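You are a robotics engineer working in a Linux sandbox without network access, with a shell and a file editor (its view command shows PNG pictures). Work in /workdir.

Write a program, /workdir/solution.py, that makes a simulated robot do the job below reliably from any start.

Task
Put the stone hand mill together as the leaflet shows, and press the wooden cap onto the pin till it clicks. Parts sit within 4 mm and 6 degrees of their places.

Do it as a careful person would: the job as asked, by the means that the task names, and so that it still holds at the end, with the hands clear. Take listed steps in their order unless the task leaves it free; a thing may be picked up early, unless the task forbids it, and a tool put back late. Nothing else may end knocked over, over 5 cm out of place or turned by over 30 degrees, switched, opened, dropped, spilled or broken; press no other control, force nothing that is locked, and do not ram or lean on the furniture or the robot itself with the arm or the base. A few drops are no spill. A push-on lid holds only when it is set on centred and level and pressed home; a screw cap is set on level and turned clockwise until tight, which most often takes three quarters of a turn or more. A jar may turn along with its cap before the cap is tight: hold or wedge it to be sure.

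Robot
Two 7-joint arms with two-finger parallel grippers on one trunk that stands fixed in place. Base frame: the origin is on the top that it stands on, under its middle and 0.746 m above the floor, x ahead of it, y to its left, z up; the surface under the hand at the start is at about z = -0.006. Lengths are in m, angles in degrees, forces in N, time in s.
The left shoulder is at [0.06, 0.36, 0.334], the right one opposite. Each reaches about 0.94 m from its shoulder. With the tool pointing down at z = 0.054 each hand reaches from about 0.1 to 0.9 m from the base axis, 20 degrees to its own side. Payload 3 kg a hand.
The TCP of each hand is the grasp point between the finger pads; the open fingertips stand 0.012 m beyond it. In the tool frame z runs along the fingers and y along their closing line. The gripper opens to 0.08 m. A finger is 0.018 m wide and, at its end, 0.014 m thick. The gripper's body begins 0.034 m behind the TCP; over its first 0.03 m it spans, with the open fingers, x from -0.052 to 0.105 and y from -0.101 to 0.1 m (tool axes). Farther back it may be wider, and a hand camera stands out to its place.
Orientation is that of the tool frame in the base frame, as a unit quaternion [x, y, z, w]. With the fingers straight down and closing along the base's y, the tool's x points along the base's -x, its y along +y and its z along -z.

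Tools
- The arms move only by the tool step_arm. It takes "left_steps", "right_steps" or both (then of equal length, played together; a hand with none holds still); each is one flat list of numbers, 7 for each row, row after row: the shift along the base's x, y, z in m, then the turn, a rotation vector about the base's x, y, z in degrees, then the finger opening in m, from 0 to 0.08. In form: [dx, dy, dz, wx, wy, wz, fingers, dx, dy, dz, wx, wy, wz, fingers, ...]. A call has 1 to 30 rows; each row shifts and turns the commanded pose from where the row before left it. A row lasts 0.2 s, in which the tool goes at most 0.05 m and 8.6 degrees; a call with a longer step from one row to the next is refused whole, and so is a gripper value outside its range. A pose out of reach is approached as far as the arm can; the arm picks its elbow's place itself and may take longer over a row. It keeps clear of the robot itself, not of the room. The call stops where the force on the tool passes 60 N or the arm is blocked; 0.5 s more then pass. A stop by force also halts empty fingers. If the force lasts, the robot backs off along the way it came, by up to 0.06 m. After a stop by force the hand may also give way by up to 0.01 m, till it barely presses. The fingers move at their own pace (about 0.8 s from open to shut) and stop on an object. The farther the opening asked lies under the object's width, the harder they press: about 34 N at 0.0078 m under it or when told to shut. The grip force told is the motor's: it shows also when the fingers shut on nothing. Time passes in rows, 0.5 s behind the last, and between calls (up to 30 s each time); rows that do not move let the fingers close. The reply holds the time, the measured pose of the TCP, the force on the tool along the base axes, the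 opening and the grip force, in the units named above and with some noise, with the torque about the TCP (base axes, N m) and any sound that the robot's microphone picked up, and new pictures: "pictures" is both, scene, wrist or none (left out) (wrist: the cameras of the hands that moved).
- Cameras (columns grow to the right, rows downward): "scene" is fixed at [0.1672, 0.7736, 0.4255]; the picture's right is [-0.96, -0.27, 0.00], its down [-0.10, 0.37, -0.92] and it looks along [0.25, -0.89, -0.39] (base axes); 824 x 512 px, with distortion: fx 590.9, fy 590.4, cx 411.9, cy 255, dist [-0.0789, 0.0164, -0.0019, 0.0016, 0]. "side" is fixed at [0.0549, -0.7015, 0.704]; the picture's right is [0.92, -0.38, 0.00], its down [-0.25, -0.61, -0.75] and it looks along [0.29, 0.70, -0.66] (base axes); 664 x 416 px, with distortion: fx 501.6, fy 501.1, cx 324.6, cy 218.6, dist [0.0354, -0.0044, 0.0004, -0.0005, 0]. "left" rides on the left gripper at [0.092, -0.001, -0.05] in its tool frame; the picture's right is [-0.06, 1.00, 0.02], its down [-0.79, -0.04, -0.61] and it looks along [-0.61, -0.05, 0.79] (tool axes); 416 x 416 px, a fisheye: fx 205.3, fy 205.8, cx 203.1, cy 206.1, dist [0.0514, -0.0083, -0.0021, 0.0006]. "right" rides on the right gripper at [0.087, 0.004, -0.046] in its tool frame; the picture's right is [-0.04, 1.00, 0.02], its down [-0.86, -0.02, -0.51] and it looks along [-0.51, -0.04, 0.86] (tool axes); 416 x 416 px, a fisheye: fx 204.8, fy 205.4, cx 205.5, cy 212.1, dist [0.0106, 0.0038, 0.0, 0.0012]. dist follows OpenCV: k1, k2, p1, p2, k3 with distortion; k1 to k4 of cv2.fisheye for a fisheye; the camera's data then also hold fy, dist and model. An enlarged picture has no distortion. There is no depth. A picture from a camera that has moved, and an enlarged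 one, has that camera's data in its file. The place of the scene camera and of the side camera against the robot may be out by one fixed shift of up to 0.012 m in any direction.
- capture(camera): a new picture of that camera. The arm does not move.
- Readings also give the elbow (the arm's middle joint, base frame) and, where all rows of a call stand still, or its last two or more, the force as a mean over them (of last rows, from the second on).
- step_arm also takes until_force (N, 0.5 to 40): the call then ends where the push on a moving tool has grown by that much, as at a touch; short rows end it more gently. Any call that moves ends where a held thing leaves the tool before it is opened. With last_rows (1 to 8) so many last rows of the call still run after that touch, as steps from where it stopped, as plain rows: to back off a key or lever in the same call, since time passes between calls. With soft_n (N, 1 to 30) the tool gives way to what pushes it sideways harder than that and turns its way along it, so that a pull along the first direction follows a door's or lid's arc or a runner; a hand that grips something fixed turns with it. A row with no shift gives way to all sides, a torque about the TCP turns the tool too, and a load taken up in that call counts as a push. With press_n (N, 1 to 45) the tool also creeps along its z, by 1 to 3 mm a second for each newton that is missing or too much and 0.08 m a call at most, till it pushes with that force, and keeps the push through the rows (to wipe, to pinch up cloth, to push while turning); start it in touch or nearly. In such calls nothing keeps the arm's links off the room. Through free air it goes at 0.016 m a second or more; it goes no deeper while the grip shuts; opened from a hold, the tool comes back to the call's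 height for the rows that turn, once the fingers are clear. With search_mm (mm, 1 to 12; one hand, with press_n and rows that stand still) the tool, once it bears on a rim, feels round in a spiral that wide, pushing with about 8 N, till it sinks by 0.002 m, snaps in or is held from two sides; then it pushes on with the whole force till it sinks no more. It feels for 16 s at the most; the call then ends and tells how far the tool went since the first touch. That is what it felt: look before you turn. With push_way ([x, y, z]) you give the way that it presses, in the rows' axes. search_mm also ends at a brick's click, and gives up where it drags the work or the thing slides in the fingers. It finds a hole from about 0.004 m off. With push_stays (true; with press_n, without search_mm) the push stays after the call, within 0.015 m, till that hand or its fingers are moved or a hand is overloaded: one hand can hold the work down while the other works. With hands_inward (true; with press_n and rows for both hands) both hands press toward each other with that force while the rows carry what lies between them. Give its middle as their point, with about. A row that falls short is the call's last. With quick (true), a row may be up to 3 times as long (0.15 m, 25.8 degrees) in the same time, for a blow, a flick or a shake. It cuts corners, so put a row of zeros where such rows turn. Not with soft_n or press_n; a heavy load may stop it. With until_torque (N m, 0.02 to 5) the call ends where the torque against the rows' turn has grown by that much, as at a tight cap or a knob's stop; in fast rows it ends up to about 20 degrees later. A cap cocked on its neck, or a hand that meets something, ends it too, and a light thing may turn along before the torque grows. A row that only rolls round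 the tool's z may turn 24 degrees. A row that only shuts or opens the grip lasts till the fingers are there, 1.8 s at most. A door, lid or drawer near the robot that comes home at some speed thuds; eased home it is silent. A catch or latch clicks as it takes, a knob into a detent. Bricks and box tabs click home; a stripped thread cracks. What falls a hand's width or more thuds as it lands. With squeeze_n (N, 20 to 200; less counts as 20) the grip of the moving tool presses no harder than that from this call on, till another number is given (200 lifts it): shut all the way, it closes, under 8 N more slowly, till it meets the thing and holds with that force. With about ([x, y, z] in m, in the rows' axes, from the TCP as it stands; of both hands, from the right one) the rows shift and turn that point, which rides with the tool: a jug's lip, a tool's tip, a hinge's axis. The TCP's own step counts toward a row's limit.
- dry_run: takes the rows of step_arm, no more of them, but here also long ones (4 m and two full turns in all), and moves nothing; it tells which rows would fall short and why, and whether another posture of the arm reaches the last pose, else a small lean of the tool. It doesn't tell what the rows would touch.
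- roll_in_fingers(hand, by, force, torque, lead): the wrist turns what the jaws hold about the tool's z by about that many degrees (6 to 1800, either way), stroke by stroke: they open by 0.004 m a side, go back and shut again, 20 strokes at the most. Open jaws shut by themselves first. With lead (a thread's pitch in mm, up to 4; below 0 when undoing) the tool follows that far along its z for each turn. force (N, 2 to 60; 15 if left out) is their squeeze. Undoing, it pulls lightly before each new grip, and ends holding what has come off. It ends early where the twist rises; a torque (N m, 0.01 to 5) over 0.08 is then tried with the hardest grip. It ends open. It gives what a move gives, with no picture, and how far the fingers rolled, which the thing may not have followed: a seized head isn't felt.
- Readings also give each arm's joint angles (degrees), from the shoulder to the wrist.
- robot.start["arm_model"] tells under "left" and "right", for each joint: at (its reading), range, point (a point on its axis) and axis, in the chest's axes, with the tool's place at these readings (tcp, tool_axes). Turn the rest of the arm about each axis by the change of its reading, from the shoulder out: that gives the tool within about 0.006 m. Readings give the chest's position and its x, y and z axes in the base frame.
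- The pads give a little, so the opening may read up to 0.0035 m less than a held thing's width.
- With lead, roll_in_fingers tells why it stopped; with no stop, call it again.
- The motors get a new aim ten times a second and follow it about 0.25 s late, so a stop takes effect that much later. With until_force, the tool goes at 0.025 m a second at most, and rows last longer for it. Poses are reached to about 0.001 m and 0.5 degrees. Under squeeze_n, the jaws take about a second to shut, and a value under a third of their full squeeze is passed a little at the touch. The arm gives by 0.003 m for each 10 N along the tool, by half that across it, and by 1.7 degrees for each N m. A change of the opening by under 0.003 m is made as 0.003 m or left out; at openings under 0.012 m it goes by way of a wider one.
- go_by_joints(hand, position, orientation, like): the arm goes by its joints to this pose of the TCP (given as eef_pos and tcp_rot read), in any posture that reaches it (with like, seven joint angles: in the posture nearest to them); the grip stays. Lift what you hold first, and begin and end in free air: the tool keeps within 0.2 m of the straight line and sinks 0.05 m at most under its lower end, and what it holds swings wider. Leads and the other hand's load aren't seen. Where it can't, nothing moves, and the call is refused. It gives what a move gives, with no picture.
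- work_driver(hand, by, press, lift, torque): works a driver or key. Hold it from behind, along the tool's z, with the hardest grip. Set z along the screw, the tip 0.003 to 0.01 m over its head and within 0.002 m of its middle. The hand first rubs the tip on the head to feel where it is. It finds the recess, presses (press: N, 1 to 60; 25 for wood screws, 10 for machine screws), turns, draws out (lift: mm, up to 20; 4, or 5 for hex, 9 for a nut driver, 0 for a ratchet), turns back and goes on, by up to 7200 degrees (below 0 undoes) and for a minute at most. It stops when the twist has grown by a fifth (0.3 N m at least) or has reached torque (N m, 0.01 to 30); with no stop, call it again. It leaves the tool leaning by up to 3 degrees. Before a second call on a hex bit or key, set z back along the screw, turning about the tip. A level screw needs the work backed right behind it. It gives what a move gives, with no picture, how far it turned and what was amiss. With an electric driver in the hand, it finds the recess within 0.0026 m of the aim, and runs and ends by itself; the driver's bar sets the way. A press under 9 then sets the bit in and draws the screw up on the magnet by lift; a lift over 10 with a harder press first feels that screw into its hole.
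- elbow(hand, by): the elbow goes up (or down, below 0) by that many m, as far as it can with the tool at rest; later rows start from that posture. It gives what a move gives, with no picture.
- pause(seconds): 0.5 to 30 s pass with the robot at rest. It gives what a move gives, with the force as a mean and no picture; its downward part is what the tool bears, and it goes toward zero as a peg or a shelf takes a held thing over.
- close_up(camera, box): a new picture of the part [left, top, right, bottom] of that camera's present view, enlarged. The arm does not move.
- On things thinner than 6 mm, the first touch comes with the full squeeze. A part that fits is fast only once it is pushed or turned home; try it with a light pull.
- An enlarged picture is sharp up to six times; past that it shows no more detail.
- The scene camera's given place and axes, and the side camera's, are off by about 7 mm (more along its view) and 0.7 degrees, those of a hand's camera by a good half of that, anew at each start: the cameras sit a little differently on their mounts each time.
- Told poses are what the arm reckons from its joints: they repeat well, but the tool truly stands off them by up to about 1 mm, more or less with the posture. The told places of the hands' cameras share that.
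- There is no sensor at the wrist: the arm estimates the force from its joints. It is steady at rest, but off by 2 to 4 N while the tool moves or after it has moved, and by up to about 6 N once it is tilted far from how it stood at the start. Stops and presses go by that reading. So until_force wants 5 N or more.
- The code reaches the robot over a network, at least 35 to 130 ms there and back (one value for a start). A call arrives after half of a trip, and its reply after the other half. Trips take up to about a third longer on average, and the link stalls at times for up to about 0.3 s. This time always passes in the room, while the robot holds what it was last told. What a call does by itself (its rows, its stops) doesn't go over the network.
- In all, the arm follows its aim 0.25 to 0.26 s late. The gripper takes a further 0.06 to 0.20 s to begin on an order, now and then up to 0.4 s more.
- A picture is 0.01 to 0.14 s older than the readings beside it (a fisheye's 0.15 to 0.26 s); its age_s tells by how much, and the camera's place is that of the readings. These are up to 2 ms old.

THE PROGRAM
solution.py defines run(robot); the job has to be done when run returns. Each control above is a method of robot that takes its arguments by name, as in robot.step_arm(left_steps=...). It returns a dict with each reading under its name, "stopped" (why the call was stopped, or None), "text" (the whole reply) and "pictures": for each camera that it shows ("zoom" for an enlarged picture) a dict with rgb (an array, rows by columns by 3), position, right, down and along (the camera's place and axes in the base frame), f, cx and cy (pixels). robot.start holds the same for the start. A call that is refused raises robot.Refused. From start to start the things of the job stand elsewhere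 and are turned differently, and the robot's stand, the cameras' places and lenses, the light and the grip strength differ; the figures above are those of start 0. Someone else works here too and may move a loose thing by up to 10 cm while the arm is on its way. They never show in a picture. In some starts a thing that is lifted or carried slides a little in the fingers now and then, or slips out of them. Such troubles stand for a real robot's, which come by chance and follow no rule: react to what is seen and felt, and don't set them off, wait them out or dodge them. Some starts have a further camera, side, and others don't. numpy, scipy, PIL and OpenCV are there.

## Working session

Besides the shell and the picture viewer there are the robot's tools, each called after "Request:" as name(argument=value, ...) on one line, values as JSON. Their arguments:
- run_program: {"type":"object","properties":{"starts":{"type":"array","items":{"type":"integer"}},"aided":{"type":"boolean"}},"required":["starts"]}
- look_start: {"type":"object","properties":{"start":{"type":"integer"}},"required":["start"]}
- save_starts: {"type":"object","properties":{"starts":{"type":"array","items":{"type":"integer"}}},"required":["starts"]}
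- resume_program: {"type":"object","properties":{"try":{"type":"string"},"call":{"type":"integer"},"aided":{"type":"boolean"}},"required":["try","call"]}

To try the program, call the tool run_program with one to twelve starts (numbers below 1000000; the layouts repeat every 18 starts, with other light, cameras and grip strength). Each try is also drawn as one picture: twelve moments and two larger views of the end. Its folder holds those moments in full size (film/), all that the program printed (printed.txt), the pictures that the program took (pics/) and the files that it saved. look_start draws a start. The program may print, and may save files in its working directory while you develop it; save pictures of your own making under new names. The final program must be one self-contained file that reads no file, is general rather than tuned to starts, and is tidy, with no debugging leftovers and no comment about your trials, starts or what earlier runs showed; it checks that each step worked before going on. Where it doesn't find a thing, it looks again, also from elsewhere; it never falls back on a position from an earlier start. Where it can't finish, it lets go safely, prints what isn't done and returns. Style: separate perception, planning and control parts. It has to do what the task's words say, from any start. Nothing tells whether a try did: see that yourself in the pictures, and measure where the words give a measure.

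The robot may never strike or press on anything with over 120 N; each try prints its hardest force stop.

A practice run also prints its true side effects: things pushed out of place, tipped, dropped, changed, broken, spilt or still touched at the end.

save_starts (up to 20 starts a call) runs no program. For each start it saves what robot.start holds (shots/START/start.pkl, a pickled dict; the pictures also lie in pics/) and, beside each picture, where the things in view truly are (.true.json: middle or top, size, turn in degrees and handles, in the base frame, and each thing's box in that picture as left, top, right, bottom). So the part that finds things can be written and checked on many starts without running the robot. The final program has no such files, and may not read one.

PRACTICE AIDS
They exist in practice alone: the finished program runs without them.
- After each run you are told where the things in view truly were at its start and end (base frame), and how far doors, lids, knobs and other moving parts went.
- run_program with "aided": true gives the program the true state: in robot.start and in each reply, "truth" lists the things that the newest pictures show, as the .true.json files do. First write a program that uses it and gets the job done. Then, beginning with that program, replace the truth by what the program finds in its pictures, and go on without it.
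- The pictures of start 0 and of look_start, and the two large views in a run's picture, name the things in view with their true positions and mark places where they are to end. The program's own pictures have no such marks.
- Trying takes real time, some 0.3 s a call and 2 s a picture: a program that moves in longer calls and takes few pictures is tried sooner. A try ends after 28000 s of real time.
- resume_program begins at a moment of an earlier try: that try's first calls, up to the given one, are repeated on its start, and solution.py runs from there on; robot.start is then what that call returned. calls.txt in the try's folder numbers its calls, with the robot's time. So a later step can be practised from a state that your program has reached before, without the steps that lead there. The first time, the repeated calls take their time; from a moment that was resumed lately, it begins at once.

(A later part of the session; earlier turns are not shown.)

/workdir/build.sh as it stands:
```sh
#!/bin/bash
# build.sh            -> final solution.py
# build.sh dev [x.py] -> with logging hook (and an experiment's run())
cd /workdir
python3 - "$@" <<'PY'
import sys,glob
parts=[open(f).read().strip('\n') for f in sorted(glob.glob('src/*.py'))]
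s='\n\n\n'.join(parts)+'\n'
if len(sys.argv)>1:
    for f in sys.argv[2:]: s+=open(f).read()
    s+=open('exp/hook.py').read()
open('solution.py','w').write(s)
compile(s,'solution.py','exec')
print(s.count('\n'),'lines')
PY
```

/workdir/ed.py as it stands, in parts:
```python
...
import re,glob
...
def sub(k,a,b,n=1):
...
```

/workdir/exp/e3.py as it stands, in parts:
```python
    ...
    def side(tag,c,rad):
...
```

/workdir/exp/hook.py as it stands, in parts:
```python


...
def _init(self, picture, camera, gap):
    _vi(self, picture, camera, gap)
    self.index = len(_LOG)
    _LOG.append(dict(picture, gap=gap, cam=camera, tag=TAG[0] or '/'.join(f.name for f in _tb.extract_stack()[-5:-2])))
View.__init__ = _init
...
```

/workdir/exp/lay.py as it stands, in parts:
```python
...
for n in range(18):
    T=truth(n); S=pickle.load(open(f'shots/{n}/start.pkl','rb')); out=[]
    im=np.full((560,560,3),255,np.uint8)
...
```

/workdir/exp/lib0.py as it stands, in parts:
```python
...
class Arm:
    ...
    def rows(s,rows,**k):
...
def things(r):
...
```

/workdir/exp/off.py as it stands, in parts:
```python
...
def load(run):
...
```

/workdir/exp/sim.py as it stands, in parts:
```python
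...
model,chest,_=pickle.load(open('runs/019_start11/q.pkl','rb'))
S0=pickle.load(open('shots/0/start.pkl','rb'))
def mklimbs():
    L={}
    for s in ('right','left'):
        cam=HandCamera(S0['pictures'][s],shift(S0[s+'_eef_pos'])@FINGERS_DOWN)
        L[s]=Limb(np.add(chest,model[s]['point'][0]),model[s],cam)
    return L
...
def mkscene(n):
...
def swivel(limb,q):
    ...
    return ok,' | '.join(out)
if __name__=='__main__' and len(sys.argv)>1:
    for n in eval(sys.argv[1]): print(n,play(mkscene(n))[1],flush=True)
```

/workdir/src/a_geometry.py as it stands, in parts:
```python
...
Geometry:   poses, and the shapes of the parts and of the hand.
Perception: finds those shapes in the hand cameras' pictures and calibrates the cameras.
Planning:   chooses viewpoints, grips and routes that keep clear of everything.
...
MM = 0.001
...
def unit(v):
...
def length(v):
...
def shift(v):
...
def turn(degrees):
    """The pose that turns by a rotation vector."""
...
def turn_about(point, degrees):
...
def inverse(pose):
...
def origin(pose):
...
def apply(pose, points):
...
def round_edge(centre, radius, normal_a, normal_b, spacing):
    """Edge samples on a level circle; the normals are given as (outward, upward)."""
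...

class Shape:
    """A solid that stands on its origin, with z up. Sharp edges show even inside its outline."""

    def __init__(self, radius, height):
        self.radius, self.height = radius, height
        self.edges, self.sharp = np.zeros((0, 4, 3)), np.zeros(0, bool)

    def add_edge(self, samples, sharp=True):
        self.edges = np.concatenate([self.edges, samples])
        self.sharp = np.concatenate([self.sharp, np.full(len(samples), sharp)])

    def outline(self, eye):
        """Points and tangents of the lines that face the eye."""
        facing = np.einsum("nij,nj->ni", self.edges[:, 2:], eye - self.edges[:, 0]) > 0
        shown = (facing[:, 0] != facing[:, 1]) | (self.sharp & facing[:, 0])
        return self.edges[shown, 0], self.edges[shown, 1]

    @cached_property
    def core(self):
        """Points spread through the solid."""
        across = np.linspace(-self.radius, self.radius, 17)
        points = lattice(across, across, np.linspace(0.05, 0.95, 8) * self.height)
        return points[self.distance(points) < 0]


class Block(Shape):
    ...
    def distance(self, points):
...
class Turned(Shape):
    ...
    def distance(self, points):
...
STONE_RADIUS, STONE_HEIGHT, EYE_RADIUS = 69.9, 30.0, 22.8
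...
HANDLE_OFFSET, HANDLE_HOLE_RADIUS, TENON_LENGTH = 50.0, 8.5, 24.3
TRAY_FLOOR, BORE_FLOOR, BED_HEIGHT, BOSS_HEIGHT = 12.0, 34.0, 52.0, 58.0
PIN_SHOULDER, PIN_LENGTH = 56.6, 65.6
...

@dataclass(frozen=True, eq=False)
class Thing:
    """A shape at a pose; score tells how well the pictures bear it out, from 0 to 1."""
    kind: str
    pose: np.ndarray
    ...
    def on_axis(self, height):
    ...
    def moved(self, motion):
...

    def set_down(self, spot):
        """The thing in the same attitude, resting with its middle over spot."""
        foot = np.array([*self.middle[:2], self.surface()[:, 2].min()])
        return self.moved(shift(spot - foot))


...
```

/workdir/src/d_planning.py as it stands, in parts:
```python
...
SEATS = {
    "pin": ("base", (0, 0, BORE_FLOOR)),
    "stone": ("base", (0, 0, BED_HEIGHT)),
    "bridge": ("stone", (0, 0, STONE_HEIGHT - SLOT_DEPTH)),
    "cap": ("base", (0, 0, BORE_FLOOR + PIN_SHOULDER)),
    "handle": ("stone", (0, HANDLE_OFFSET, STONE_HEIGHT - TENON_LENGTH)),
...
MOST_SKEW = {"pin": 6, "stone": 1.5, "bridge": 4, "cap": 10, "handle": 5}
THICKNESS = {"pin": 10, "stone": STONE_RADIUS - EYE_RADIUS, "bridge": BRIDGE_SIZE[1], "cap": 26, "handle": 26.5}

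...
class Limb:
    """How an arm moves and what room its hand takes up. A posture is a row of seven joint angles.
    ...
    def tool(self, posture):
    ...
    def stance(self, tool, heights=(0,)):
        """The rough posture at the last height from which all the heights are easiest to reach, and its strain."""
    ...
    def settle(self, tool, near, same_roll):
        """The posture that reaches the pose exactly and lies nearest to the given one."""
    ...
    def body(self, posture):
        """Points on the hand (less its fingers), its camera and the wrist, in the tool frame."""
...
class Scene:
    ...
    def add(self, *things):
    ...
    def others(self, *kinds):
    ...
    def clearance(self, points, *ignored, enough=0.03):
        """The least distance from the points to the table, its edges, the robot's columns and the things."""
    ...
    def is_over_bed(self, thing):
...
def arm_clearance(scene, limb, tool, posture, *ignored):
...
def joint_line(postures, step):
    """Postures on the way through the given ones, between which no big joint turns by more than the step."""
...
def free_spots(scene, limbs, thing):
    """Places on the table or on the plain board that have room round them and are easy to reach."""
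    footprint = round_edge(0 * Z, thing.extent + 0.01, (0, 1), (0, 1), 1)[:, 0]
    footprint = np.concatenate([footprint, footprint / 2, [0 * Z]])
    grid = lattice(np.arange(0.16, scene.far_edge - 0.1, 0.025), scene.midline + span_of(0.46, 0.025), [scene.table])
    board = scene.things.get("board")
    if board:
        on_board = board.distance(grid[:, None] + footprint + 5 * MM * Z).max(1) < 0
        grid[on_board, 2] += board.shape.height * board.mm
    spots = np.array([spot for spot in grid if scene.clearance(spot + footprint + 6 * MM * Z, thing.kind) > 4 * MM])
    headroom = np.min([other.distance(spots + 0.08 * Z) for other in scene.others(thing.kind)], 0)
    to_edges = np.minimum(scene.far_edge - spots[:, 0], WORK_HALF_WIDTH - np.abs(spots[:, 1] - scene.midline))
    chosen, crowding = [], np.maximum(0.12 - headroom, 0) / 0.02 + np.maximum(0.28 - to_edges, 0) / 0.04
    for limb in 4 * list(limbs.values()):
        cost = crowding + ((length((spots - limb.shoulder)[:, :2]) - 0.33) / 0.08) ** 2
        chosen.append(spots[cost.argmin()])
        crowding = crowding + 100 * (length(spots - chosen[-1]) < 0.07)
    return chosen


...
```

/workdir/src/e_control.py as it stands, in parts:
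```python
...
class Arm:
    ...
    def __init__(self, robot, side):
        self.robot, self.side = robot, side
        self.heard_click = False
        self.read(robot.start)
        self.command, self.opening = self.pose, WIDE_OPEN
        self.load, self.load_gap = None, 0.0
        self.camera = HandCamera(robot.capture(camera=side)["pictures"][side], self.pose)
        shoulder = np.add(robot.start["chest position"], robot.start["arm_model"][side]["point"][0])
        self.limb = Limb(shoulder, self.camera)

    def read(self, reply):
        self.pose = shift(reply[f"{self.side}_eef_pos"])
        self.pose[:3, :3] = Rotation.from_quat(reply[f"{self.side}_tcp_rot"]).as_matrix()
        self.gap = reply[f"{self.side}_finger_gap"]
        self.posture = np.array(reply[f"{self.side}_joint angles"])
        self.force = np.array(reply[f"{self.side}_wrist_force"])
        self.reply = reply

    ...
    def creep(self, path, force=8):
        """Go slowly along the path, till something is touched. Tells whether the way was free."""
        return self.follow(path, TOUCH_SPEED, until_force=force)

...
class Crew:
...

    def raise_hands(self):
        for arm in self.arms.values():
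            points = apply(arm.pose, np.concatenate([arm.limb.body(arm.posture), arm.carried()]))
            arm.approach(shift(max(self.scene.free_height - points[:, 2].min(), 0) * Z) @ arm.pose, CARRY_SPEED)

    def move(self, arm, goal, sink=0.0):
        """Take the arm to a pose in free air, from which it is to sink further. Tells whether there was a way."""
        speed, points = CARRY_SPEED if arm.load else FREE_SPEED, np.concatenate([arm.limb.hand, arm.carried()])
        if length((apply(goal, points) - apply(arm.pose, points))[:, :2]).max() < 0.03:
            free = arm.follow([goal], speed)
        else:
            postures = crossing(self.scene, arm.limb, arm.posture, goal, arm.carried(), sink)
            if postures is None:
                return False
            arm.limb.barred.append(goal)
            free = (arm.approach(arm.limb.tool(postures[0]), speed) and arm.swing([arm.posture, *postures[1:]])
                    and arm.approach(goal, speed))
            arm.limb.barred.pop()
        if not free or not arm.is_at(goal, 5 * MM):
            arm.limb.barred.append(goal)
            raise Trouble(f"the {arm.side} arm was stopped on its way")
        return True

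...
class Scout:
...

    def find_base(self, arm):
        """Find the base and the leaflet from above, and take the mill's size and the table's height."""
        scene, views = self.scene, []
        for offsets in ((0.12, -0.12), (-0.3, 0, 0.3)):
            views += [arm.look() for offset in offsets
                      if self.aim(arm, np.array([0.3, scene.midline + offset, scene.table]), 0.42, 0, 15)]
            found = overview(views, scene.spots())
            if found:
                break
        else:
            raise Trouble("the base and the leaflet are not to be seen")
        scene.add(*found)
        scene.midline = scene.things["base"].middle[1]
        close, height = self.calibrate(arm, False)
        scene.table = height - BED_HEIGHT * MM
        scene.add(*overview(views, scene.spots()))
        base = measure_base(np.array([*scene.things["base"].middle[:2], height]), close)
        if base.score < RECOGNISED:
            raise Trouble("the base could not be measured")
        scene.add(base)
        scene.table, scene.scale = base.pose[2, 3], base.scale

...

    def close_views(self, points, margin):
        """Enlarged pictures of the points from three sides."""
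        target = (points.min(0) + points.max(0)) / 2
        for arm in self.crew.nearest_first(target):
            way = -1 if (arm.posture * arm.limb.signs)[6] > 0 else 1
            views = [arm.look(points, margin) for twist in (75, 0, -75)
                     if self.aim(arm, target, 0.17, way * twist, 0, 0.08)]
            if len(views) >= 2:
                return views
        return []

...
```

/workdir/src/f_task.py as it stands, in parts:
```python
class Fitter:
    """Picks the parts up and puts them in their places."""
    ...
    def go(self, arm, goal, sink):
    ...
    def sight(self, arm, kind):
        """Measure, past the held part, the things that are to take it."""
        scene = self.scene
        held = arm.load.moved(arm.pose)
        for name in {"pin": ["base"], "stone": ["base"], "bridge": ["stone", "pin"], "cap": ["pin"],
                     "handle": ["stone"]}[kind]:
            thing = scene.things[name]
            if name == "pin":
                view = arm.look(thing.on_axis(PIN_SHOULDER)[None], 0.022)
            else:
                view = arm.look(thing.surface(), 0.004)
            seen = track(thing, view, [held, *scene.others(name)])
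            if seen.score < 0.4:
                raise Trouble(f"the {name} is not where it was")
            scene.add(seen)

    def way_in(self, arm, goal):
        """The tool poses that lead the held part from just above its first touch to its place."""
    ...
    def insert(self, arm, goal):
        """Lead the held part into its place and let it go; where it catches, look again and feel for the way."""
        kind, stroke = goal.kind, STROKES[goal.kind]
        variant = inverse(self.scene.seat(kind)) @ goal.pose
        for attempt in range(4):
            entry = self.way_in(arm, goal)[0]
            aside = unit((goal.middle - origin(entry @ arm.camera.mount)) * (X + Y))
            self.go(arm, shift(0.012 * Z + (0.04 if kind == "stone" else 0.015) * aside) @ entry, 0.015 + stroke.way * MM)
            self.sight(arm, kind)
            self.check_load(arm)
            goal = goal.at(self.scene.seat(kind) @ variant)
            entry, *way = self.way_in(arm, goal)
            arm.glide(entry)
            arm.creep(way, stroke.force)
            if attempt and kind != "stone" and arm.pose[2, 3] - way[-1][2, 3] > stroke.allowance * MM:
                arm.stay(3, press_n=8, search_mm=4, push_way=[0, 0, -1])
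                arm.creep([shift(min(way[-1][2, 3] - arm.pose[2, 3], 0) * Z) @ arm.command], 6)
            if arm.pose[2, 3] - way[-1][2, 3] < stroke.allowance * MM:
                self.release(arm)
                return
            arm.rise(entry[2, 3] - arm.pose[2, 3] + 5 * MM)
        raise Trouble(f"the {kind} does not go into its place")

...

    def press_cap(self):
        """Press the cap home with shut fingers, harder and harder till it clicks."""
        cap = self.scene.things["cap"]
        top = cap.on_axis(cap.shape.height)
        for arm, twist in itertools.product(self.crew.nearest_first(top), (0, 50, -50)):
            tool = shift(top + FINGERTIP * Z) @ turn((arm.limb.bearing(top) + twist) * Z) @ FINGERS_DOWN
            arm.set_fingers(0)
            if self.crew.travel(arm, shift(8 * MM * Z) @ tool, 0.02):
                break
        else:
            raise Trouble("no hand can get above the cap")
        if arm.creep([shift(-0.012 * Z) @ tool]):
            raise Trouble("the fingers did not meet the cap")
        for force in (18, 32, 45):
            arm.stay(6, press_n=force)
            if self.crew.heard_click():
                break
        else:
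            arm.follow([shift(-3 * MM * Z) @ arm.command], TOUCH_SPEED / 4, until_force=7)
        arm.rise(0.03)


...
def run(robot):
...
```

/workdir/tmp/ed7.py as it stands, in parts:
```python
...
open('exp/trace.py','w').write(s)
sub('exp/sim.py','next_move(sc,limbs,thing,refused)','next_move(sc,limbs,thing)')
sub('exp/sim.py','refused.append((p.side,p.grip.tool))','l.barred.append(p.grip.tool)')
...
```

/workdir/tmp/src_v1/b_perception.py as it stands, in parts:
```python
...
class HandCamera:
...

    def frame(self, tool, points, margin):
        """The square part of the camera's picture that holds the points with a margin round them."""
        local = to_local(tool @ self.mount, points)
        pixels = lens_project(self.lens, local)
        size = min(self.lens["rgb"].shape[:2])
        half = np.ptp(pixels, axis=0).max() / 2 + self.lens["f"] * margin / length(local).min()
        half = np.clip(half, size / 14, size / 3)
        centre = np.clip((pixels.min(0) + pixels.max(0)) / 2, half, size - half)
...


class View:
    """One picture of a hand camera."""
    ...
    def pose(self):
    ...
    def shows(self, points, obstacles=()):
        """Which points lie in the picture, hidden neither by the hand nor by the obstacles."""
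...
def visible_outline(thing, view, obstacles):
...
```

Request:
run_program(starts=[20,21,23])

```text
start 20: the program ran to its end; ended at 0 s after 1 calls; force stops 0; side effects: none; picture: runs/020_start20/film.png
truly, at the start (base frame, m): stone mill base middle [0.313, 0.055, 0.024], turned -93.0 degrees; steel pivot pin middle [0.342, -0.153, 0.038], turned 14.0 degrees; upper millstone middle [0.347, 0.384, 0.018], turned 26.0 degrees; wooden bridge middle [0.218, -0.122, 0.013], turned -3.0 degrees; wooden mill handle middle [0.295, -0.314, 0.042], turned 152.0 degrees; wooden pin cap middle [0.18, -0.175, 0.004], turned -154.0 degrees; hand mill leaflet middle [0.558, 0.044, 0.125], turned -97.0 degrees; beech socket board middle [0.304, -0.178, 0.005], turned -85.0 degrees; square beech board middle [0.334, 0.328, -0.003], turned -87.0 degrees
truly, at the end (base frame, m): stone mill base middle [0.313, 0.055, 0.024], turned -93.0 degrees; steel pivot pin middle [0.342, -0.153, 0.038], turned 14.0 degrees; upper millstone middle [0.347, 0.384, 0.018], turned 26.0 degrees; wooden bridge middle [0.218, -0.122, 0.013], turned -3.0 degrees; wooden mill handle middle [0.295, -0.314, 0.042], turned 152.0 degrees; wooden pin cap middle [0.18, -0.175, 0.004], turned -154.0 degrees; hand mill leaflet middle [0.558, 0.044, 0.125], turned -97.0 degrees; beech socket board middle [0.304, -0.178, 0.005], turned -85.0 degrees; square beech board middle [0.334, 0.328, -0.003], turned -87.0 degrees
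CRASH TypeError("Limb.__init__() missing 1 required positional argument: 'camera'")
pictures 0 cpu 0

start 21: the program ran to its end; ended at 0 s after 1 calls; force stops 0; side effects: none; picture: runs/020_start21/film.png
truly, at the start (base frame, m): stone mill base middle [0.247, 0.014, 0.026], turned -81.0 degrees; steel pivot pin middle [0.346, -0.182, 0.039], turned 23.0 degrees; upper millstone middle [0.316, 0.283, 0.022], turned -88.0 degrees; wooden bridge middle [0.238, -0.355, 0.013], turned 129.0 degrees; wooden mill handle middle [0.394, -0.202, 0.042], turned -150.0 degrees; wooden pin cap middle [0.399, -0.316, 0.008], turned -78.0 degrees; hand mill leaflet middle [0.544, 0.009, 0.131], turned -90.0 degrees; beech socket board middle [0.292, -0.252, 0.009], turned -89.0 degrees; square beech board middle [0.3, 0.255, 0.003], turned -96.0 degrees
truly, at the end (base frame, m): stone mill base middle [0.247, 0.014, 0.026], turned -81.0 degrees; steel pivot pin middle [0.346, -0.182, 0.039], turned 23.0 degrees; upper millstone middle [0.316, 0.283, 0.022], turned -88.0 degrees; wooden bridge middle [0.238, -0.355, 0.013], turned 129.0 degrees; wooden mill handle middle [0.394, -0.202, 0.042], turned -150.0 degrees; wooden pin cap middle [0.399, -0.316, 0.008], turned -78.0 degrees; hand mill leaflet middle [0.544, 0.009, 0.131], turned -90.0 degrees; beech socket board middle [0.292, -0.252, 0.009], turned -89.0 degrees; square beech board middle [0.3, 0.255, 0.003], turned -96.0 degrees
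CRASH TypeError("Limb.__init__() missing 1 required positional argument: 'camera'")
pictures 0 cpu 0

start 23: the program ran to its end; ended at 0 s after 1 calls; force stops 0; side effects: none; picture: runs/020_start23/film.png
truly, at the start (base frame, m): stone mill base middle [0.276, 0.0, 0.028], turned -98.0 degrees; steel pivot pin middle [0.331, -0.194, 0.043], turned 146.0 degrees; upper millstone middle [0.248, 0.266, 0.024], turned 150.0 degrees; wooden bridge middle [0.41, -0.349, 0.008], turned -89.0 degrees; wooden mill handle middle [0.42, -0.226, 0.046], turned 100.0 degrees; wooden pin cap middle [0.345, -0.364, 0.009], turned -66.0 degrees; hand mill leaflet middle [0.53, 0.037, 0.13], turned -83.0 degrees; square beech board middle [0.264, 0.281, 0.002], turned -69.0 degrees; beech socket board middle [0.287, -0.246, 0.01], turned -85.0 degrees
truly, at the end (base frame, m): stone mill base middle [0.276, 0.0, 0.028], turned -98.0 degrees; steel pivot pin middle [0.331, -0.194, 0.043], turned 146.0 degrees; upper millstone middle [0.248, 0.266, 0.024], turned 150.0 degrees; wooden bridge middle [0.41, -0.349, 0.008], turned -89.0 degrees; wooden mill handle middle [0.42, -0.226, 0.046], turned 100.0 degrees; wooden pin cap middle [0.345, -0.364, 0.009], turned -66.0 degrees; hand mill leaflet middle [0.53, 0.037, 0.13], turned -83.0 degrees; square beech board middle [0.264, 0.281, 0.002], turned -69.0 degrees; beech socket board middle [0.287, -0.246, 0.01], turned -85.0 degrees
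CRASH TypeError("Limb.__init__() missing 1 required positional argument: 'camera'")
pictures 0 cpu 0
```

```bash
cd /workdir && python3 - <<'EOF'
from ed import *
sub('e','''        shoulder = np.add(robot.start["chest position"], robot.start["arm_model"][side]["point"][0])
        self.limb = Limb(shoulder, self.camera)''','''        model = robot.start["arm_model"][side]
        self.limb = Limb(np.add(robot.start["chest position"], model["point"][0]), model, self.camera)''')
EOF
cat > exp/mock.py <<'EOF'
exec(open('exp/sim.py').read().split("if __name__")[0])
import traceback
class Fake:
    class Refused(Exception): pass
    def __init__(s,n,W):
        s.start=pickle.load(open(f'shots/{n}/start.pkl','rb')); s.W=W; s.L=mklimbs(); s.notes=[]; s.pics=0; s.calls=0
        s.q={k:np.array(s.start[k+'_joint angles']) for k in s.L}; s.T={k:s.L[k].tool(s.q[k]) for k in s.L}; s.gap={k:0.08 for k in s.L}; s.held={}
    def note(s,t):
        t=t+'@'+'/'.join(f.name for f in traceback.extract_stack() if f.name in('pick','insert','set_down','park','survey','calibrate','close_views','press_cap','release','raise_hands','find_base'))
        if t not in s.notes: s.notes.append(t)
    def reply(s,stopped=None,text=''):
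        r=dict(stopped=stopped,text=text,clock=0); s.calls+=1
        for k in s.L: r.update({k+'_eef_pos':origin(s.T[k]).copy(),k+'_tcp_rot':Rotation.from_matrix(s.T[k][:3,:3]).as_quat(),k+'_finger_gap':s.gap[k],k+'_wrist_force':[0,0,0],k+'_joint angles':s.q[k]})
        return r
    def put(s,k,q):
        l=s.L[k]; s.q[k]=q; s.T[k]=T=l.tool(q)
        if k in s.held: s.W.add(s.held[k].moved(T))
        P=apply(T,l.body(q))
        for o in s.W.others():
            near=P[length(P-o.middle)<o.extent]
            if len(near) and o.distance(near).min()<0.001: s.note(f'{k[0]} hits {o.kind}')
        if s.W.clearance(P,*s.W.things)<-0.005: s.note(f'{k[0]} edge')
        if abs(swivel(l,q))>25: s.note(f'{k[0]} swivel')
        R=np.array(model[k]['range'])
        if ((q<R[:,0])|(q>R[:,1])).any(): s.note(f'{k[0]} limit{np.flatnonzero((q<R[:,0])|(q>R[:,1]))+1}')
    def step_arm(s,**a):
        k='left' if 'left_steps' in a else 'right'; rows=np.reshape(a[k+'_steps'],(-1,7)); T=s.T[k]
        assert len(rows)<=30 and length(rows[:,:3]).max()<=0.05 and length(rows[:,3:6]).max()<=8.6 and 0<=rows[0,6]<=0.08
        for i,r in enumerate(rows):
            T=shift(r[:3])@turn_about(origin(T),r[3:6])@T
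            if i%4==3 or i==len(rows)-1: s.put(k,s.L[k].settle(T,s.q[k],False))
        g=rows[-1,6]
        if g==0 and k not in s.held and s.gap[k]>0:
            o=min((s.W.things[x] for x in SEATS),key=lambda o:o.distance(origin(T)[None])[0])
            s.gap[k]=0
            if o.distance(origin(T)[None])[0]<0.012: s.held[k]=EXPECT[0].moved(inverse(T)); s.gap[k]=THICKNESS[o.kind]*o.mm
        elif g>0: s.held.pop(k,None); s.gap[k]=g
        if 'until_force' in a and s.gap[k]==0: return s.reply('force','heard: snap')
        return s.reply()
    def go_by_joints(s,hand,position,orientation,like):
        for q in joint_line([s.q[hand],np.array(like)],4): s.put(hand,q)
        return s.reply()
    def pause(s,seconds): return s.reply()
    def pic(s,k):
        s.pics+=1; P=s.T[k]@s.L[k].camera.told_mount
        return dict(S0['pictures'][k],position=origin(P),right=P[:3,0],down=P[:3,1],along=P[:3,2])
    def capture(s,camera): return dict(pictures={camera:s.pic(camera)})
    def close_up(s,camera,box): return dict(pictures={'zoom':s.pic(camera)})
EXPECT=[None]; _pick=Fitter.pick
def _pk(self,arm,thing,grip): EXPECT[0]=grip.held; STEPS.append(thing.kind[0]+arm.side[0].upper()); return _pick(self,arm,thing,grip)
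Fitter.pick=_pk
def true(kind,views=None):
    t=W.things[kind]
    if views is not None and sum(len(visible_outline(t,v,W.others(kind))[0])>=8 for v in views)<min(2,max(len(views),1)): return replace(t,score=0)
    return replace(t,score=0.8)
overview=lambda v,s:[true('base'),true('leaflet')]
calibrate=lambda cam,v,c,r,k:W.things['base'].on_axis(BED_HEIGHT)[2]
measure_base=lambda f,v:true('base')
find_board=lambda v,sp,s,o:[true(k) for k in('board','rack') if k in W.things]
candidates=lambda kind,sc,sp,v,o=(),count=1:[t for t in [true(kind,v)] if t.score]
identify=refine=lambda g,v,o:true(g.kind,v)
track=find_held=lambda t,v,o:true(t.kind,[v])
def trial(n,world):
    global W,STEPS; W=world; STEPS=[]; f=Fake(n,W); t0=time.time(); out=[]
    globals()['print']=lambda *a,**k:out.append(' '.join(map(str,a)))
    try: run(f)
    except Exception: out.append(traceback.format_exc()[-700:])
    del globals()['print']
    return f"{' '.join(STEPS)} | {' '.join(out)} | {f.notes} {f.pics}p {f.calls}c {time.time()-t0:.0f}s"
if __name__=='__main__' and len(sys.argv)>1:
    for n in eval(sys.argv[1]): print(n,trial(n,mkscene(n)),flush=True)
EOF
cat > exp/par.sh <<'EOF'
#!/bin/bash
# par.sh script listA listB
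export OMP_NUM_THREADS=1 OPENBLAS_NUM_THREADS=1; cd /workdir
(timeout 570 python3 $1 "$2" > tmp/o1.txt 2>&1 &  timeout 570 python3 $1 "$3" > tmp/o2.txt 2>&1; wait); cat tmp/o1.txt tmp/o2.txt
EOF
chmod +x exp/par.sh; exp/par.sh exp/mock.py "range(9)" "[*range(9,18),24]"
```

```text
0 pL sR bR bR bR bR | Trouble: the fingers did not close on the bridge. Trouble: the fingers did not close on the bridge. Trouble: the fingers did not close on the bridge. Not done: the bridge is not home. Not done: the cap is not home. Not done: the handle is not home. | [] 86p 239c 6s
1 pL sR bR bR bR bR | Trouble: the fingers did not close on the bridge. Trouble: the fingers did not close on the bridge. Trouble: the fingers did not close on the bridge. Not done: the bridge is not home. Not done: the cap is not home. Not done: the handle is not home. | [] 86p 239c 9s
2 pL sR bL bR bR bR | Trouble: the fingers did not close on the bridge. Trouble: the fingers did not close on the bridge. Trouble: the fingers did not close on the bridge. Not done: the bridge is not home. Not done: the cap is not home. Not done: the handle is not home. | ['r edge@raise_hands', 'r edge@find_base/park'] 86p 249c 6s
3 pL sR bL bR bR bR | Trouble: the fingers did not close on the bridge. Trouble: the fingers did not close on the bridge. Trouble: the fingers did not close on the bridge. Not done: the bridge is not home. Not done: the cap is not home. Not done: the handle is not home. | [] 86p 250c 7s
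4 pR sR bL bL bR bR | Trouble: the pin is not where it was. Trouble: the fingers did not close on the bridge. Trouble: the fingers did not close on the bridge. Not done: the bridge is not home. Not done: the cap is not home. Not done: the handle is not home. | [] 89p 261c 11s
5 pL sR bR bR bL bR bR bR bR | Trouble: the fingers did not close on the bridge. Trouble: the fingers did not close on the bridge. Trouble: the fingers did not close on the bridge. Not done: the bridge is not home. Not done: the cap is not home. Not done: the handle is not home. | ['r edge@raise_hands', 'r edge@find_base'] 106p 333c 28s
6 pL sR bL bL bR bR bR | Trouble: the fingers did not close on the bridge. Trouble: the fingers did not close on the bridge. Trouble: the fingers did not close on the bridge. Not done: the bridge is not home. Not done: the cap is not home. Not done: the handle is not home. | [] 93p 268c 11s
7 pL sR bL bR bL bR bR bR | Trouble: the fingers did not close on the bridge. Trouble: the fingers did not close on the bridge. Trouble: the fingers did not close on the bridge. Not done: the bridge is not home. Not done: the cap is not home. Not done: the handle is not home. | ['r edge@raise_hands', 'r edge@find_base/park'] 100p 309c 19s
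8 pR sR bR bR bR bR | Trouble: the pin is not where it was. Trouble: the fingers did not close on the bridge. Trouble: the fingers did not close on the bridge. Not done: the bridge is not home. Not done: the cap is not home. Not done: the handle is not home. | [] 90p 260c 7s
9 pL sR bL bR bR bR | Trouble: the fingers did not close on the bridge. Trouble: the fingers did not close on the bridge. Trouble: the fingers did not close on the bridge. Not done: the bridge is not home. Not done: the cap is not home. Not done: the handle is not home. | [] 86p 245c 8s
10 pR sL bR bR bR bL | Trouble: the pin is not where it was. Trouble: the pin is not where it was. Trouble: the fingers did not close on the bridge. Not done: the bridge is not home. Not done: the cap is not home. Not done: the handle is not home. | [] 94p 288c 9s
11 pR sR bR bR bR bR | Trouble: the fingers did not close on the bridge. Trouble: the fingers did not close on the bridge. Trouble: the fingers did not close on the bridge. Not done: the bridge is not home. Not done: the cap is not home. Not done: the handle is not home. | [] 86p 234c 7s
12 pR sR bR bR bR bR | Trouble: the fingers did not close on the bridge. Trouble: the fingers did not close on the bridge. Trouble: the fingers did not close on the bridge. Not done: the bridge is not home. Not done: the cap is not home. Not done: the handle is not home. | [] 86p 234c 6s
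13 pL sR bL bR bR bR | Trouble: the fingers did not close on the bridge. Trouble: the fingers did not close on the bridge. Trouble: the fingers did not close on the bridge. Not done: the bridge is not home. Not done: the cap is not home. Not done: the handle is not home. | [] 85p 243c 6s
14 pL sR bL bR bR bR | Trouble: the fingers did not close on the bridge. Trouble: the fingers did not close on the bridge. Trouble: the fingers did not close on the bridge. Not done: the bridge is not home. Not done: the cap is not home. Not done: the handle is not home. | [] 86p 245c 7s
15 pL sR bL bR bR bR | Trouble: the fingers did not close on the bridge. Trouble: the fingers did not close on the bridge. Trouble: the fingers did not close on the bridge. Not done: the bridge is not home. Not done: the cap is not home. Not done: the handle is not home. | [] 86p 244c 6s
16 pR sR bL bR bR bR | Trouble: the fingers did not close on the bridge. Trouble: the fingers did not close on the bridge. Trouble: the fingers did not close on the bridge. Not done: the bridge is not home. Not done: the cap is not home. Not done: the handle is not home. | [] 86p 239c 6s
17 pR sL bR bL bL bL bL | Trouble: the fingers did not close on the bridge. Trouble: the fingers did not close on the bridge. Trouble: the fingers did not close on the bridge. Not done: the bridge is not home. Not done: the cap is not home. Not done: the handle is not home. | ['l edge@pick/park', 'l edge@pick', 'l edge@close_views/park', 'l edge@park'] 92p 288c 11s
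24 pL sR bL bL bR bR bL bR bR bR | Trouble: the fingers did not close on the bridge. Trouble: the fingers did not close on the bridge. Trouble: the fingers did not close on the bridge. Not done: the bridge is not home. Not done: the cap is not home. Not done: the handle is not home. | [] 113p 361c 118s
```

```bash
cd /workdir && cat > tmp/ed8.py <<'EOF'
from ed import *
sub('exp/mock.py','[0]<0.012','[0]<0.02')
sub('b','''    def frame(self, tool, points, margin):''','''    def preview(self, tool, gap):
        """A view that tells what the camera would see from a tool pose."""
        right, down, along, position = (tool @ self.told_mount)[:3].T
        return View(dict(self.lens, right=right, down=down, along=along, position=position), self, gap)

    def frame(self, tool, points, margin):''')
sub('exp/hook.py','''    self.index = len(_LOG)
''','''    if picture['rgb'] is camera.lens['rgb']: return
    self.index = len(_LOG)
''')
sub('d','''

@dataclass(frozen=True, eq=False)
class Grip:''','''

def lookout(scene, limb, entry, load, gap):
    """A pose above the entry and to one side of it, from which the load hides little of what is to take it."""
    def merit(pose):
        view, held = limb.camera.preview(pose, gap), load.moved(pose)
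        posture, strain = limb.stance(pose)
        if strain == np.inf or arm_clearance(scene, limb, pose, posture) < 5 * MM:
            return -np.inf
        shares = [view.shows(landmarks(scene.things[name], load.kind), [held, *scene.others(name)]).mean()
                  for name in TAKERS[load.kind]]
        return min(shares) - length(origin(pose) - origin(entry)) / 0.1

    offsets = [apply(turn(angle * Z), distance * X) for distance in (0.012, 0.025, 0.04) for angle in range(0, 360, 45)]
    return max((shift(offset + 0.012 * Z) @ entry for offset in [0 * Z, *offsets]), key=merit)


def landmarks(taker, kind):
    """Points on a thing that have to be in view when a part of this kind is fitted to it."""
    centre, radius = {"base": (BOSS_HEIGHT * Z, 12), "pin": ((PIN_LENGTH - 6) * Z, 5),
                      "stone": (STONE_HEIGHT * Z, 30)}[taker.kind]
    if kind == "handle":
        centre, radius = centre + HANDLE_OFFSET * Y, HANDLE_HOLE_RADIUS
    elif kind == "stone":
        centre, radius = BED_HEIGHT * Z, STONE_RADIUS
    return apply(taker.pose, ring(centre, radius) * taker.mm)


@dataclass(frozen=True, eq=False)
class Grip:''')
sub('d','''THICKNESS = {''','''TAKERS = {"pin": ["base"], "stone": ["base"], "bridge": ["stone", "pin"], "cap": ["pin"], "handle": ["stone"]}
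THICKNESS = {''')
sub('d','''    footprint = round_edge(0 * Z, thing.extent + 0.01, (0, 1), (0, 1), 1)[:, 0]
    footprint = np.concatenate([footprint, footprint / 2, [0 * Z]])
''','''    footprint = np.concatenate([ring(0 * Z, part * (thing.extent + 0.01)) for part in (0.1, 0.5, 1)])
''')
sub('a','''class Shape:''','''def ring(centre, radius):
    return round_edge(centre, radius, (0, 1), (0, 1), radius / 4)[:, 0]


class Shape:''')
sub('f','''        for name in {"pin": ["base"], "stone": ["base"], "bridge": ["stone", "pin"], "cap": ["pin"],
                     "handle": ["stone"]}[kind]:''','''        for name in TAKERS[kind]:''')
sub('f','''            entry = self.way_in(arm, goal)[0]
            aside = unit((goal.middle - origin(entry @ arm.camera.mount)) * (X + Y))
            self.go(arm, shift(0.012 * Z + (0.04 if kind == "stone" else 0.015) * aside) @ entry, 0.015 + stroke.way * MM)
''','''            pose = lookout(self.scene, arm.limb, self.way_in(arm, goal)[0], arm.load, arm.gap)
            self.go(arm, pose, 0.015 + stroke.way * MM)
''')
sub('e','[:, :2]).max() < 0.03:','[:, :2]).max() < 0.045 and (goal[2, 3] > arm.pose[2, 3] - 0.01):')
sub('exp/mock.py','''Fitter.pick=_pk
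''','''Fitter.pick=_pk
_lo=lookout
def lookout(scene,limb,entry,load,gap):
    p=_lo(scene,limb,entry,load,gap); v=limb.camera.preview(p,gap)
    STEPS[-1]+=f"({length((origin(p)-origin(entry))[:2])*1e3:.0f}:"+','.join(f"{v.shows(landmarks(scene.things[n],load.kind),[load.moved(p),*scene.others(n)]).mean():.1f}" for n in TAKERS[load.kind])+')'
    return p
''')
EOF
python3 -c "exec(open('tmp/ed8.py').read())" && exp/par.sh exp/mock.py "range(9)" "[*range(9,18)]" | sed 's/The mill is assembled./OK/'
```

```text
0 pL(12:1.0) sR(12:0.4) bR(25:0.8,1.0) bR bR bR | Trouble: the fingers did not close on the bridge. Trouble: the fingers did not close on the bridge. Trouble: the fingers did not close on the bridge. Not done: the bridge is not home. Not done: the cap is not home. Not done: the handle is not home. | [] 86p 239c 6s
1 pL(12:1.0) sR(12:0.4) bR(25:0.7,1.0) bR bR bR | Trouble: the fingers did not close on the bridge. Trouble: the fingers did not close on the bridge. Trouble: the fingers did not close on the bridge. Not done: the bridge is not home. Not done: the cap is not home. Not done: the handle is not home. | [] 86p 240c 9s
2 pL(12:1.0) sR(0:0.4) bL(25:0.7,1.0) bR bR bR | Trouble: the fingers did not close on the bridge. Trouble: the fingers did not close on the bridge. Trouble: the fingers did not close on the bridge. Not done: the bridge is not home. Not done: the cap is not home. Not done: the handle is not home. | ['r edge@raise_hands', 'r edge@find_base/park'] 86p 249c 7s
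3 pL(12:1.0) sR(12:0.5) bL(25:0.8,1.0) bR bR bR | Trouble: the fingers did not close on the bridge. Trouble: the fingers did not close on the bridge. Trouble: the fingers did not close on the bridge. Not done: the bridge is not home. Not done: the cap is not home. Not done: the handle is not home. | [] 86p 250c 7s
4 pR(12:1.0) sR(12:0.4) bL(40:0.8,1.0) bR bR bR | Trouble: the fingers did not close on the bridge. Trouble: the fingers did not close on the bridge. Trouble: the fingers did not close on the bridge. Not done: the bridge is not home. Not done: the cap is not home. Not done: the handle is not home. | [] 85p 240c 10s
5 pL(12:1.0) sR(12:0.4) bR bR bL bR(25:0.7,1.0) bR bR bR | Trouble: the fingers did not close on the bridge. Trouble: the fingers did not close on the bridge. Trouble: the fingers did not close on the bridge. Not done: the bridge is not home. Not done: the cap is not home. Not done: the handle is not home. | ['r edge@raise_hands', 'r edge@find_base'] 106p 333c 29s
6 pL(12:1.0) sR(12:0.5) bL bL(40:1.0,1.0) bR bR bR | Trouble: the fingers did not close on the bridge. Trouble: the fingers did not close on the bridge. Trouble: the fingers did not close on the bridge. Not done: the bridge is not home. Not done: the cap is not home. Not done: the handle is not home. | [] 93p 268c 12s
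7 pL(12:1.0) sR(12:0.4) bL bR bL(40:0.9,1.0) bR bR bR | Trouble: the fingers did not close on the bridge. Trouble: the fingers did not close on the bridge. Trouble: the fingers did not close on the bridge. Not done: the bridge is not home. Not done: the cap is not home. Not done: the handle is not home. | ['r edge@raise_hands', 'r edge@find_base/park'] 100p 309c 20s
8 pR(12:1.0) sR(12:0.4) bR(25:0.6,1.0) bR bR bR | Trouble: the fingers did not close on the bridge. Trouble: the fingers did not close on the bridge. Trouble: the fingers did not close on the bridge. Not done: the bridge is not home. Not done: the cap is not home. Not done: the handle is not home. | [] 86p 240c 7s
9 pL(12:1.0) sR(12:0.4) bL(40:0.9,1.0) bR bR bR | Trouble: the fingers did not close on the bridge. Trouble: the fingers did not close on the bridge. Trouble: the fingers did not close on the bridge. Not done: the bridge is not home. Not done: the cap is not home. Not done: the handle is not home. | [] 86p 245c 8s
10 pR(12:1.0) sL(12:0.4) bR(40:0.8,1.0) bL bL bL | Trouble: the fingers did not close on the bridge. Trouble: the fingers did not close on the bridge. Trouble: the fingers did not close on the bridge. Not done: the bridge is not home. Not done: the cap is not home. Not done: the handle is not home. | [] 86p 249c 7s
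11 pR(12:1.0) sR(12:0.4) bR(25:0.9,1.0) bR bR bR | Trouble: the fingers did not close on the bridge. Trouble: the fingers did not close on the bridge. Trouble: the fingers did not close on the bridge. Not done: the bridge is not home. Not done: the cap is not home. Not done: the handle is not home. | [] 86p 234c 8s
12 pR(12:1.0) sR(12:0.4) bR(40:0.9,1.0) bR bR bR | Trouble: the fingers did not close on the bridge. Trouble: the fingers did not close on the bridge. Trouble: the fingers did not close on the bridge. Not done: the bridge is not home. Not done: the cap is not home. Not done: the handle is not home. | [] 86p 234c 6s
13 pL(12:1.0) sR(12:0.4) bL(25:0.8,1.0) bR bR bR | Trouble: the fingers did not close on the bridge. Trouble: the fingers did not close on the bridge. Trouble: the fingers did not close on the bridge. Not done: the bridge is not home. Not done: the cap is not home. Not done: the handle is not home. | [] 85p 243c 6s
14 pL(12:1.0) sR(12:0.4) bL(25:0.9,1.0) bR bR bR | Trouble: the fingers did not close on the bridge. Trouble: the fingers did not close on the bridge. Trouble: the fingers did not close on the bridge. Not done: the bridge is not home. Not done: the cap is not home. Not done: the handle is not home. | [] 86p 245c 7s
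15 pL(12:1.0) sR(12:0.4) bL(25:0.8,0.8) bR bR bR | Trouble: the fingers did not close on the bridge. Trouble: the fingers did not close on the bridge. Trouble: the fingers did not close on the bridge. Not done: the bridge is not home. Not done: the cap is not home. Not done: the handle is not home. | [] 86p 244c 6s
16 pR(12:1.0) sR(12:0.4) bL(40:0.9,1.0) bR bR bR | Trouble: the fingers did not close on the bridge. Trouble: the fingers did not close on the bridge. Trouble: the fingers did not close on the bridge. Not done: the bridge is not home. Not done: the cap is not home. Not done: the handle is not home. | [] 86p 239c 6s
17 pR(12:1.0) sL(12:0.4) bR bL(25:0.8,0.8) bL bL bL | Trouble: the fingers did not close on the bridge. Trouble: the fingers did not close on the bridge. Trouble: the fingers did not close on the bridge. Not done: the bridge is not home. Not done: the cap is not home. Not done: the handle is not home. | ['l edge@pick/park', 'l edge@pick', 'l edge@close_views/park', 'l edge@park'] 92p 288c 12s
```

```bash
cd /workdir && python3 - <<'EOF'
from ed import *
sub('exp/mock.py','elif g>0: s.held.pop(k,None); s.gap[k]=g','''elif g>0:
            h=s.held.pop(k,None); s.gap[k]=g
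            if h and h.kind=='bridge' and s.W.is_over_bed(s.W.things['bridge']): s.W.add(s.W.things['bridge'].moved(shift(-0.0035*Z)))''')
EOF
exp/par.sh exp/mock.py "range(9)" "[*range(9,18)]" | sed 's/The mill is assembled./OK/; s/^\([0-9]*\) .* c\([LR]\)/\1 c\2/' | cut -c1-200; ./build.sh dev exp/trace.py
```

```text
0 cR(0:1.0) hL(12:1.0) | OK | [] 87p 255c 7s
1 cL(0:1.0) hL(12:1.0) | OK | [] 87p 257c 10s
2 cL(0:1.0) hL(12:1.0) | OK | ['r edge@raise_hands', 'r edge@find_base/park'] 87p 258c 7s
3 cR(0:1.0) hR(12:1.0) | OK | [] 87p 262c 8s
4 cL(12:1.0) hL(12:1.0) | OK | [] 86p 252c 14s
5 cL(0:1.0) hR(12:1.0) | OK | ['r edge@raise_hands', 'r edge@find_base'] 107p 352c 30s
6 cL(0:1.0) hR(12:1.0) | OK | [] 94p 282c 11s
7 cL(0:1.0) hL(12:1.0) | OK | ['r edge@raise_hands', 'r edge@find_base/park'] 101p 319c 20s
8 cL(0:1.0) hL(12:1.0) | OK | [] 87p 254c 7s
9 cR(12:1.0) hR(12:1.0) | OK | [] 87p 257c 9s
10 cR(12:1.0) hL hR(0:1.0) | OK | ['l limit[7]@set_down', 'l limit[7]@set_down/release'] 94p 292c 10s
11 cL(0:1.0) hR(12:1.0) | OK | [] 87p 251c 9s
12 cR(0:1.0) hR(0:1.0) | OK | [] 87p 248c 6s
13 cL(0:1.0) hL(12:1.0) | OK | [] 86p 253c 10s
14 cL(0:1.0) hR(12:1.0) | OK | [] 87p 258c 7s
15 cL(0:1.0) hL(12:1.0) | OK | [] 87p 255c 6s
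16 cR(0:1.0) hL(12:1.0) | OK | [] 87p 253c 7s
17 cR(12:1.0) hL(0:1.0) | OK | ['l edge@pick/park', 'l edge@pick', 'l edge@close_views/park', 'l edge@press_cap'] 93p 300c 22s
2058 lines
```

Request:
run_program(starts=[20,21,23])

```text
start 20: the program ran to its end; ended at 628 s after 406 calls; force stops 0; side effects: none; picture: runs/021_start20/film.png
truly, at the start (base frame, m): stone mill base middle [0.313, 0.055, 0.024], turned -93.0 degrees; steel pivot pin middle [0.342, -0.153, 0.038], turned 14.0 degrees; upper millstone middle [0.347, 0.384, 0.018], turned 26.0 degrees; wooden bridge middle [0.218, -0.122, 0.013], turned -3.0 degrees; wooden mill handle middle [0.295, -0.314, 0.042], turned 152.0 degrees; wooden pin cap middle [0.18, -0.175, 0.004], turned -154.0 degrees; hand mill leaflet middle [0.558, 0.044, 0.125], turned -97.0 degrees; beech socket board middle [0.304, -0.178, 0.005], turned -85.0 degrees; square beech board middle [0.334, 0.328, -0.003], turned -87.0 degrees
truly, at the end (base frame, m): stone mill base middle [0.313, 0.055, 0.024], turned -93.0 degrees; steel pivot pin middle [0.314, 0.055, 0.064], turned 32.0 degrees; upper millstone middle [0.314, 0.055, 0.064], turned 60.0 degrees; wooden bridge middle [0.314, 0.054, 0.08], turned -120.0 degrees; wooden mill handle middle [0.268, 0.082, 0.106], turned 153.0 degrees; wooden pin cap middle [0.314, 0.054, 0.103], turned 162.0 degrees
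The mill is assembled.
pictures 94 cpu 131

start 21: the program ran to its end; ended at 495 s after 305 calls; force stops 0; side effects: none; picture: runs/021_start21/film.png
truly, at the start (base frame, m): stone mill base middle [0.247, 0.014, 0.026], turned -81.0 degrees; steel pivot pin middle [0.346, -0.182, 0.039], turned 23.0 degrees; upper millstone middle [0.316, 0.283, 0.022], turned -88.0 degrees; wooden bridge middle [0.238, -0.355, 0.013], turned 129.0 degrees; wooden mill handle middle [0.394, -0.202, 0.042], turned -150.0 degrees; wooden pin cap middle [0.399, -0.316, 0.008], turned -78.0 degrees; hand mill leaflet middle [0.544, 0.009, 0.131], turned -90.0 degrees; beech socket board middle [0.292, -0.252, 0.009], turned -89.0 degrees; square beech board middle [0.3, 0.255, 0.003], turned -96.0 degrees
truly, at the end (base frame, m): stone mill base middle [0.246, 0.015, 0.026], turned -81.0 degrees; steel pivot pin middle [0.246, 0.015, 0.062], turned -5.0 degrees; upper millstone middle [0.247, 0.014, 0.062], turned -120.0 degrees; wooden bridge middle [0.238, -0.355, 0.013], turned 129.0 degrees; wooden mill handle middle [0.394, -0.202, 0.042], turned -150.0 degrees; wooden pin cap middle [0.399, -0.316, 0.008], turned -78.0 degrees
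Trouble: a move was refused: it found no way there; nothing moved.
Trouble: a move was refused: it found no way there; nothing moved.
Trouble: a move was refused: it found no way there; nothing moved.
Not done: the bridge is not home.
Not done: the cap is not home.
Not done: the handle is not home.
pictures 69 cpu 122

start 23: the program ran to its end; ended at 743 s after 450 calls; force stops 0; side effects: none; picture: runs/021_start23/film.png
truly, at the start (base frame, m): stone mill base middle [0.276, 0.0, 0.028], turned -98.0 degrees; steel pivot pin middle [0.331, -0.194, 0.043], turned 146.0 degrees; upper millstone middle [0.248, 0.266, 0.024], turned 150.0 degrees; wooden bridge middle [0.41, -0.349, 0.008], turned -89.0 degrees; wooden mill handle middle [0.42, -0.226, 0.046], turned 100.0 degrees; wooden pin cap middle [0.345, -0.364, 0.009], turned -66.0 degrees; hand mill leaflet middle [0.53, 0.037, 0.13], turned -83.0 degrees; square beech board middle [0.264, 0.281, 0.002], turned -69.0 degrees; beech socket board middle [0.287, -0.246, 0.01], turned -85.0 degrees
truly, at the end (base frame, m): stone mill base middle [0.277, 0.0, 0.028], turned -98.0 degrees; steel pivot pin middle [0.277, 0.0, 0.068], turned 131.0 degrees; upper millstone middle [0.276, 0.0, 0.068], turned 76.0 degrees; wooden bridge middle [0.286, 0.257, 0.052], turned 110.0 degrees; wooden mill handle middle [0.42, -0.226, 0.046], turned 100.0 degrees; wooden pin cap middle [0.345, -0.364, 0.009], turned -66.0 degrees
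Trouble: a move was refused: it found no way there; nothing moved.
Trouble: a move was refused: it found no way there; nothing moved.
Trouble: a move was refused: it found no way there; nothing moved.
Not done: the bridge is not home.
Not done: the cap is not home.
Not done: the handle is not home.
pictures 95 cpu 138
```

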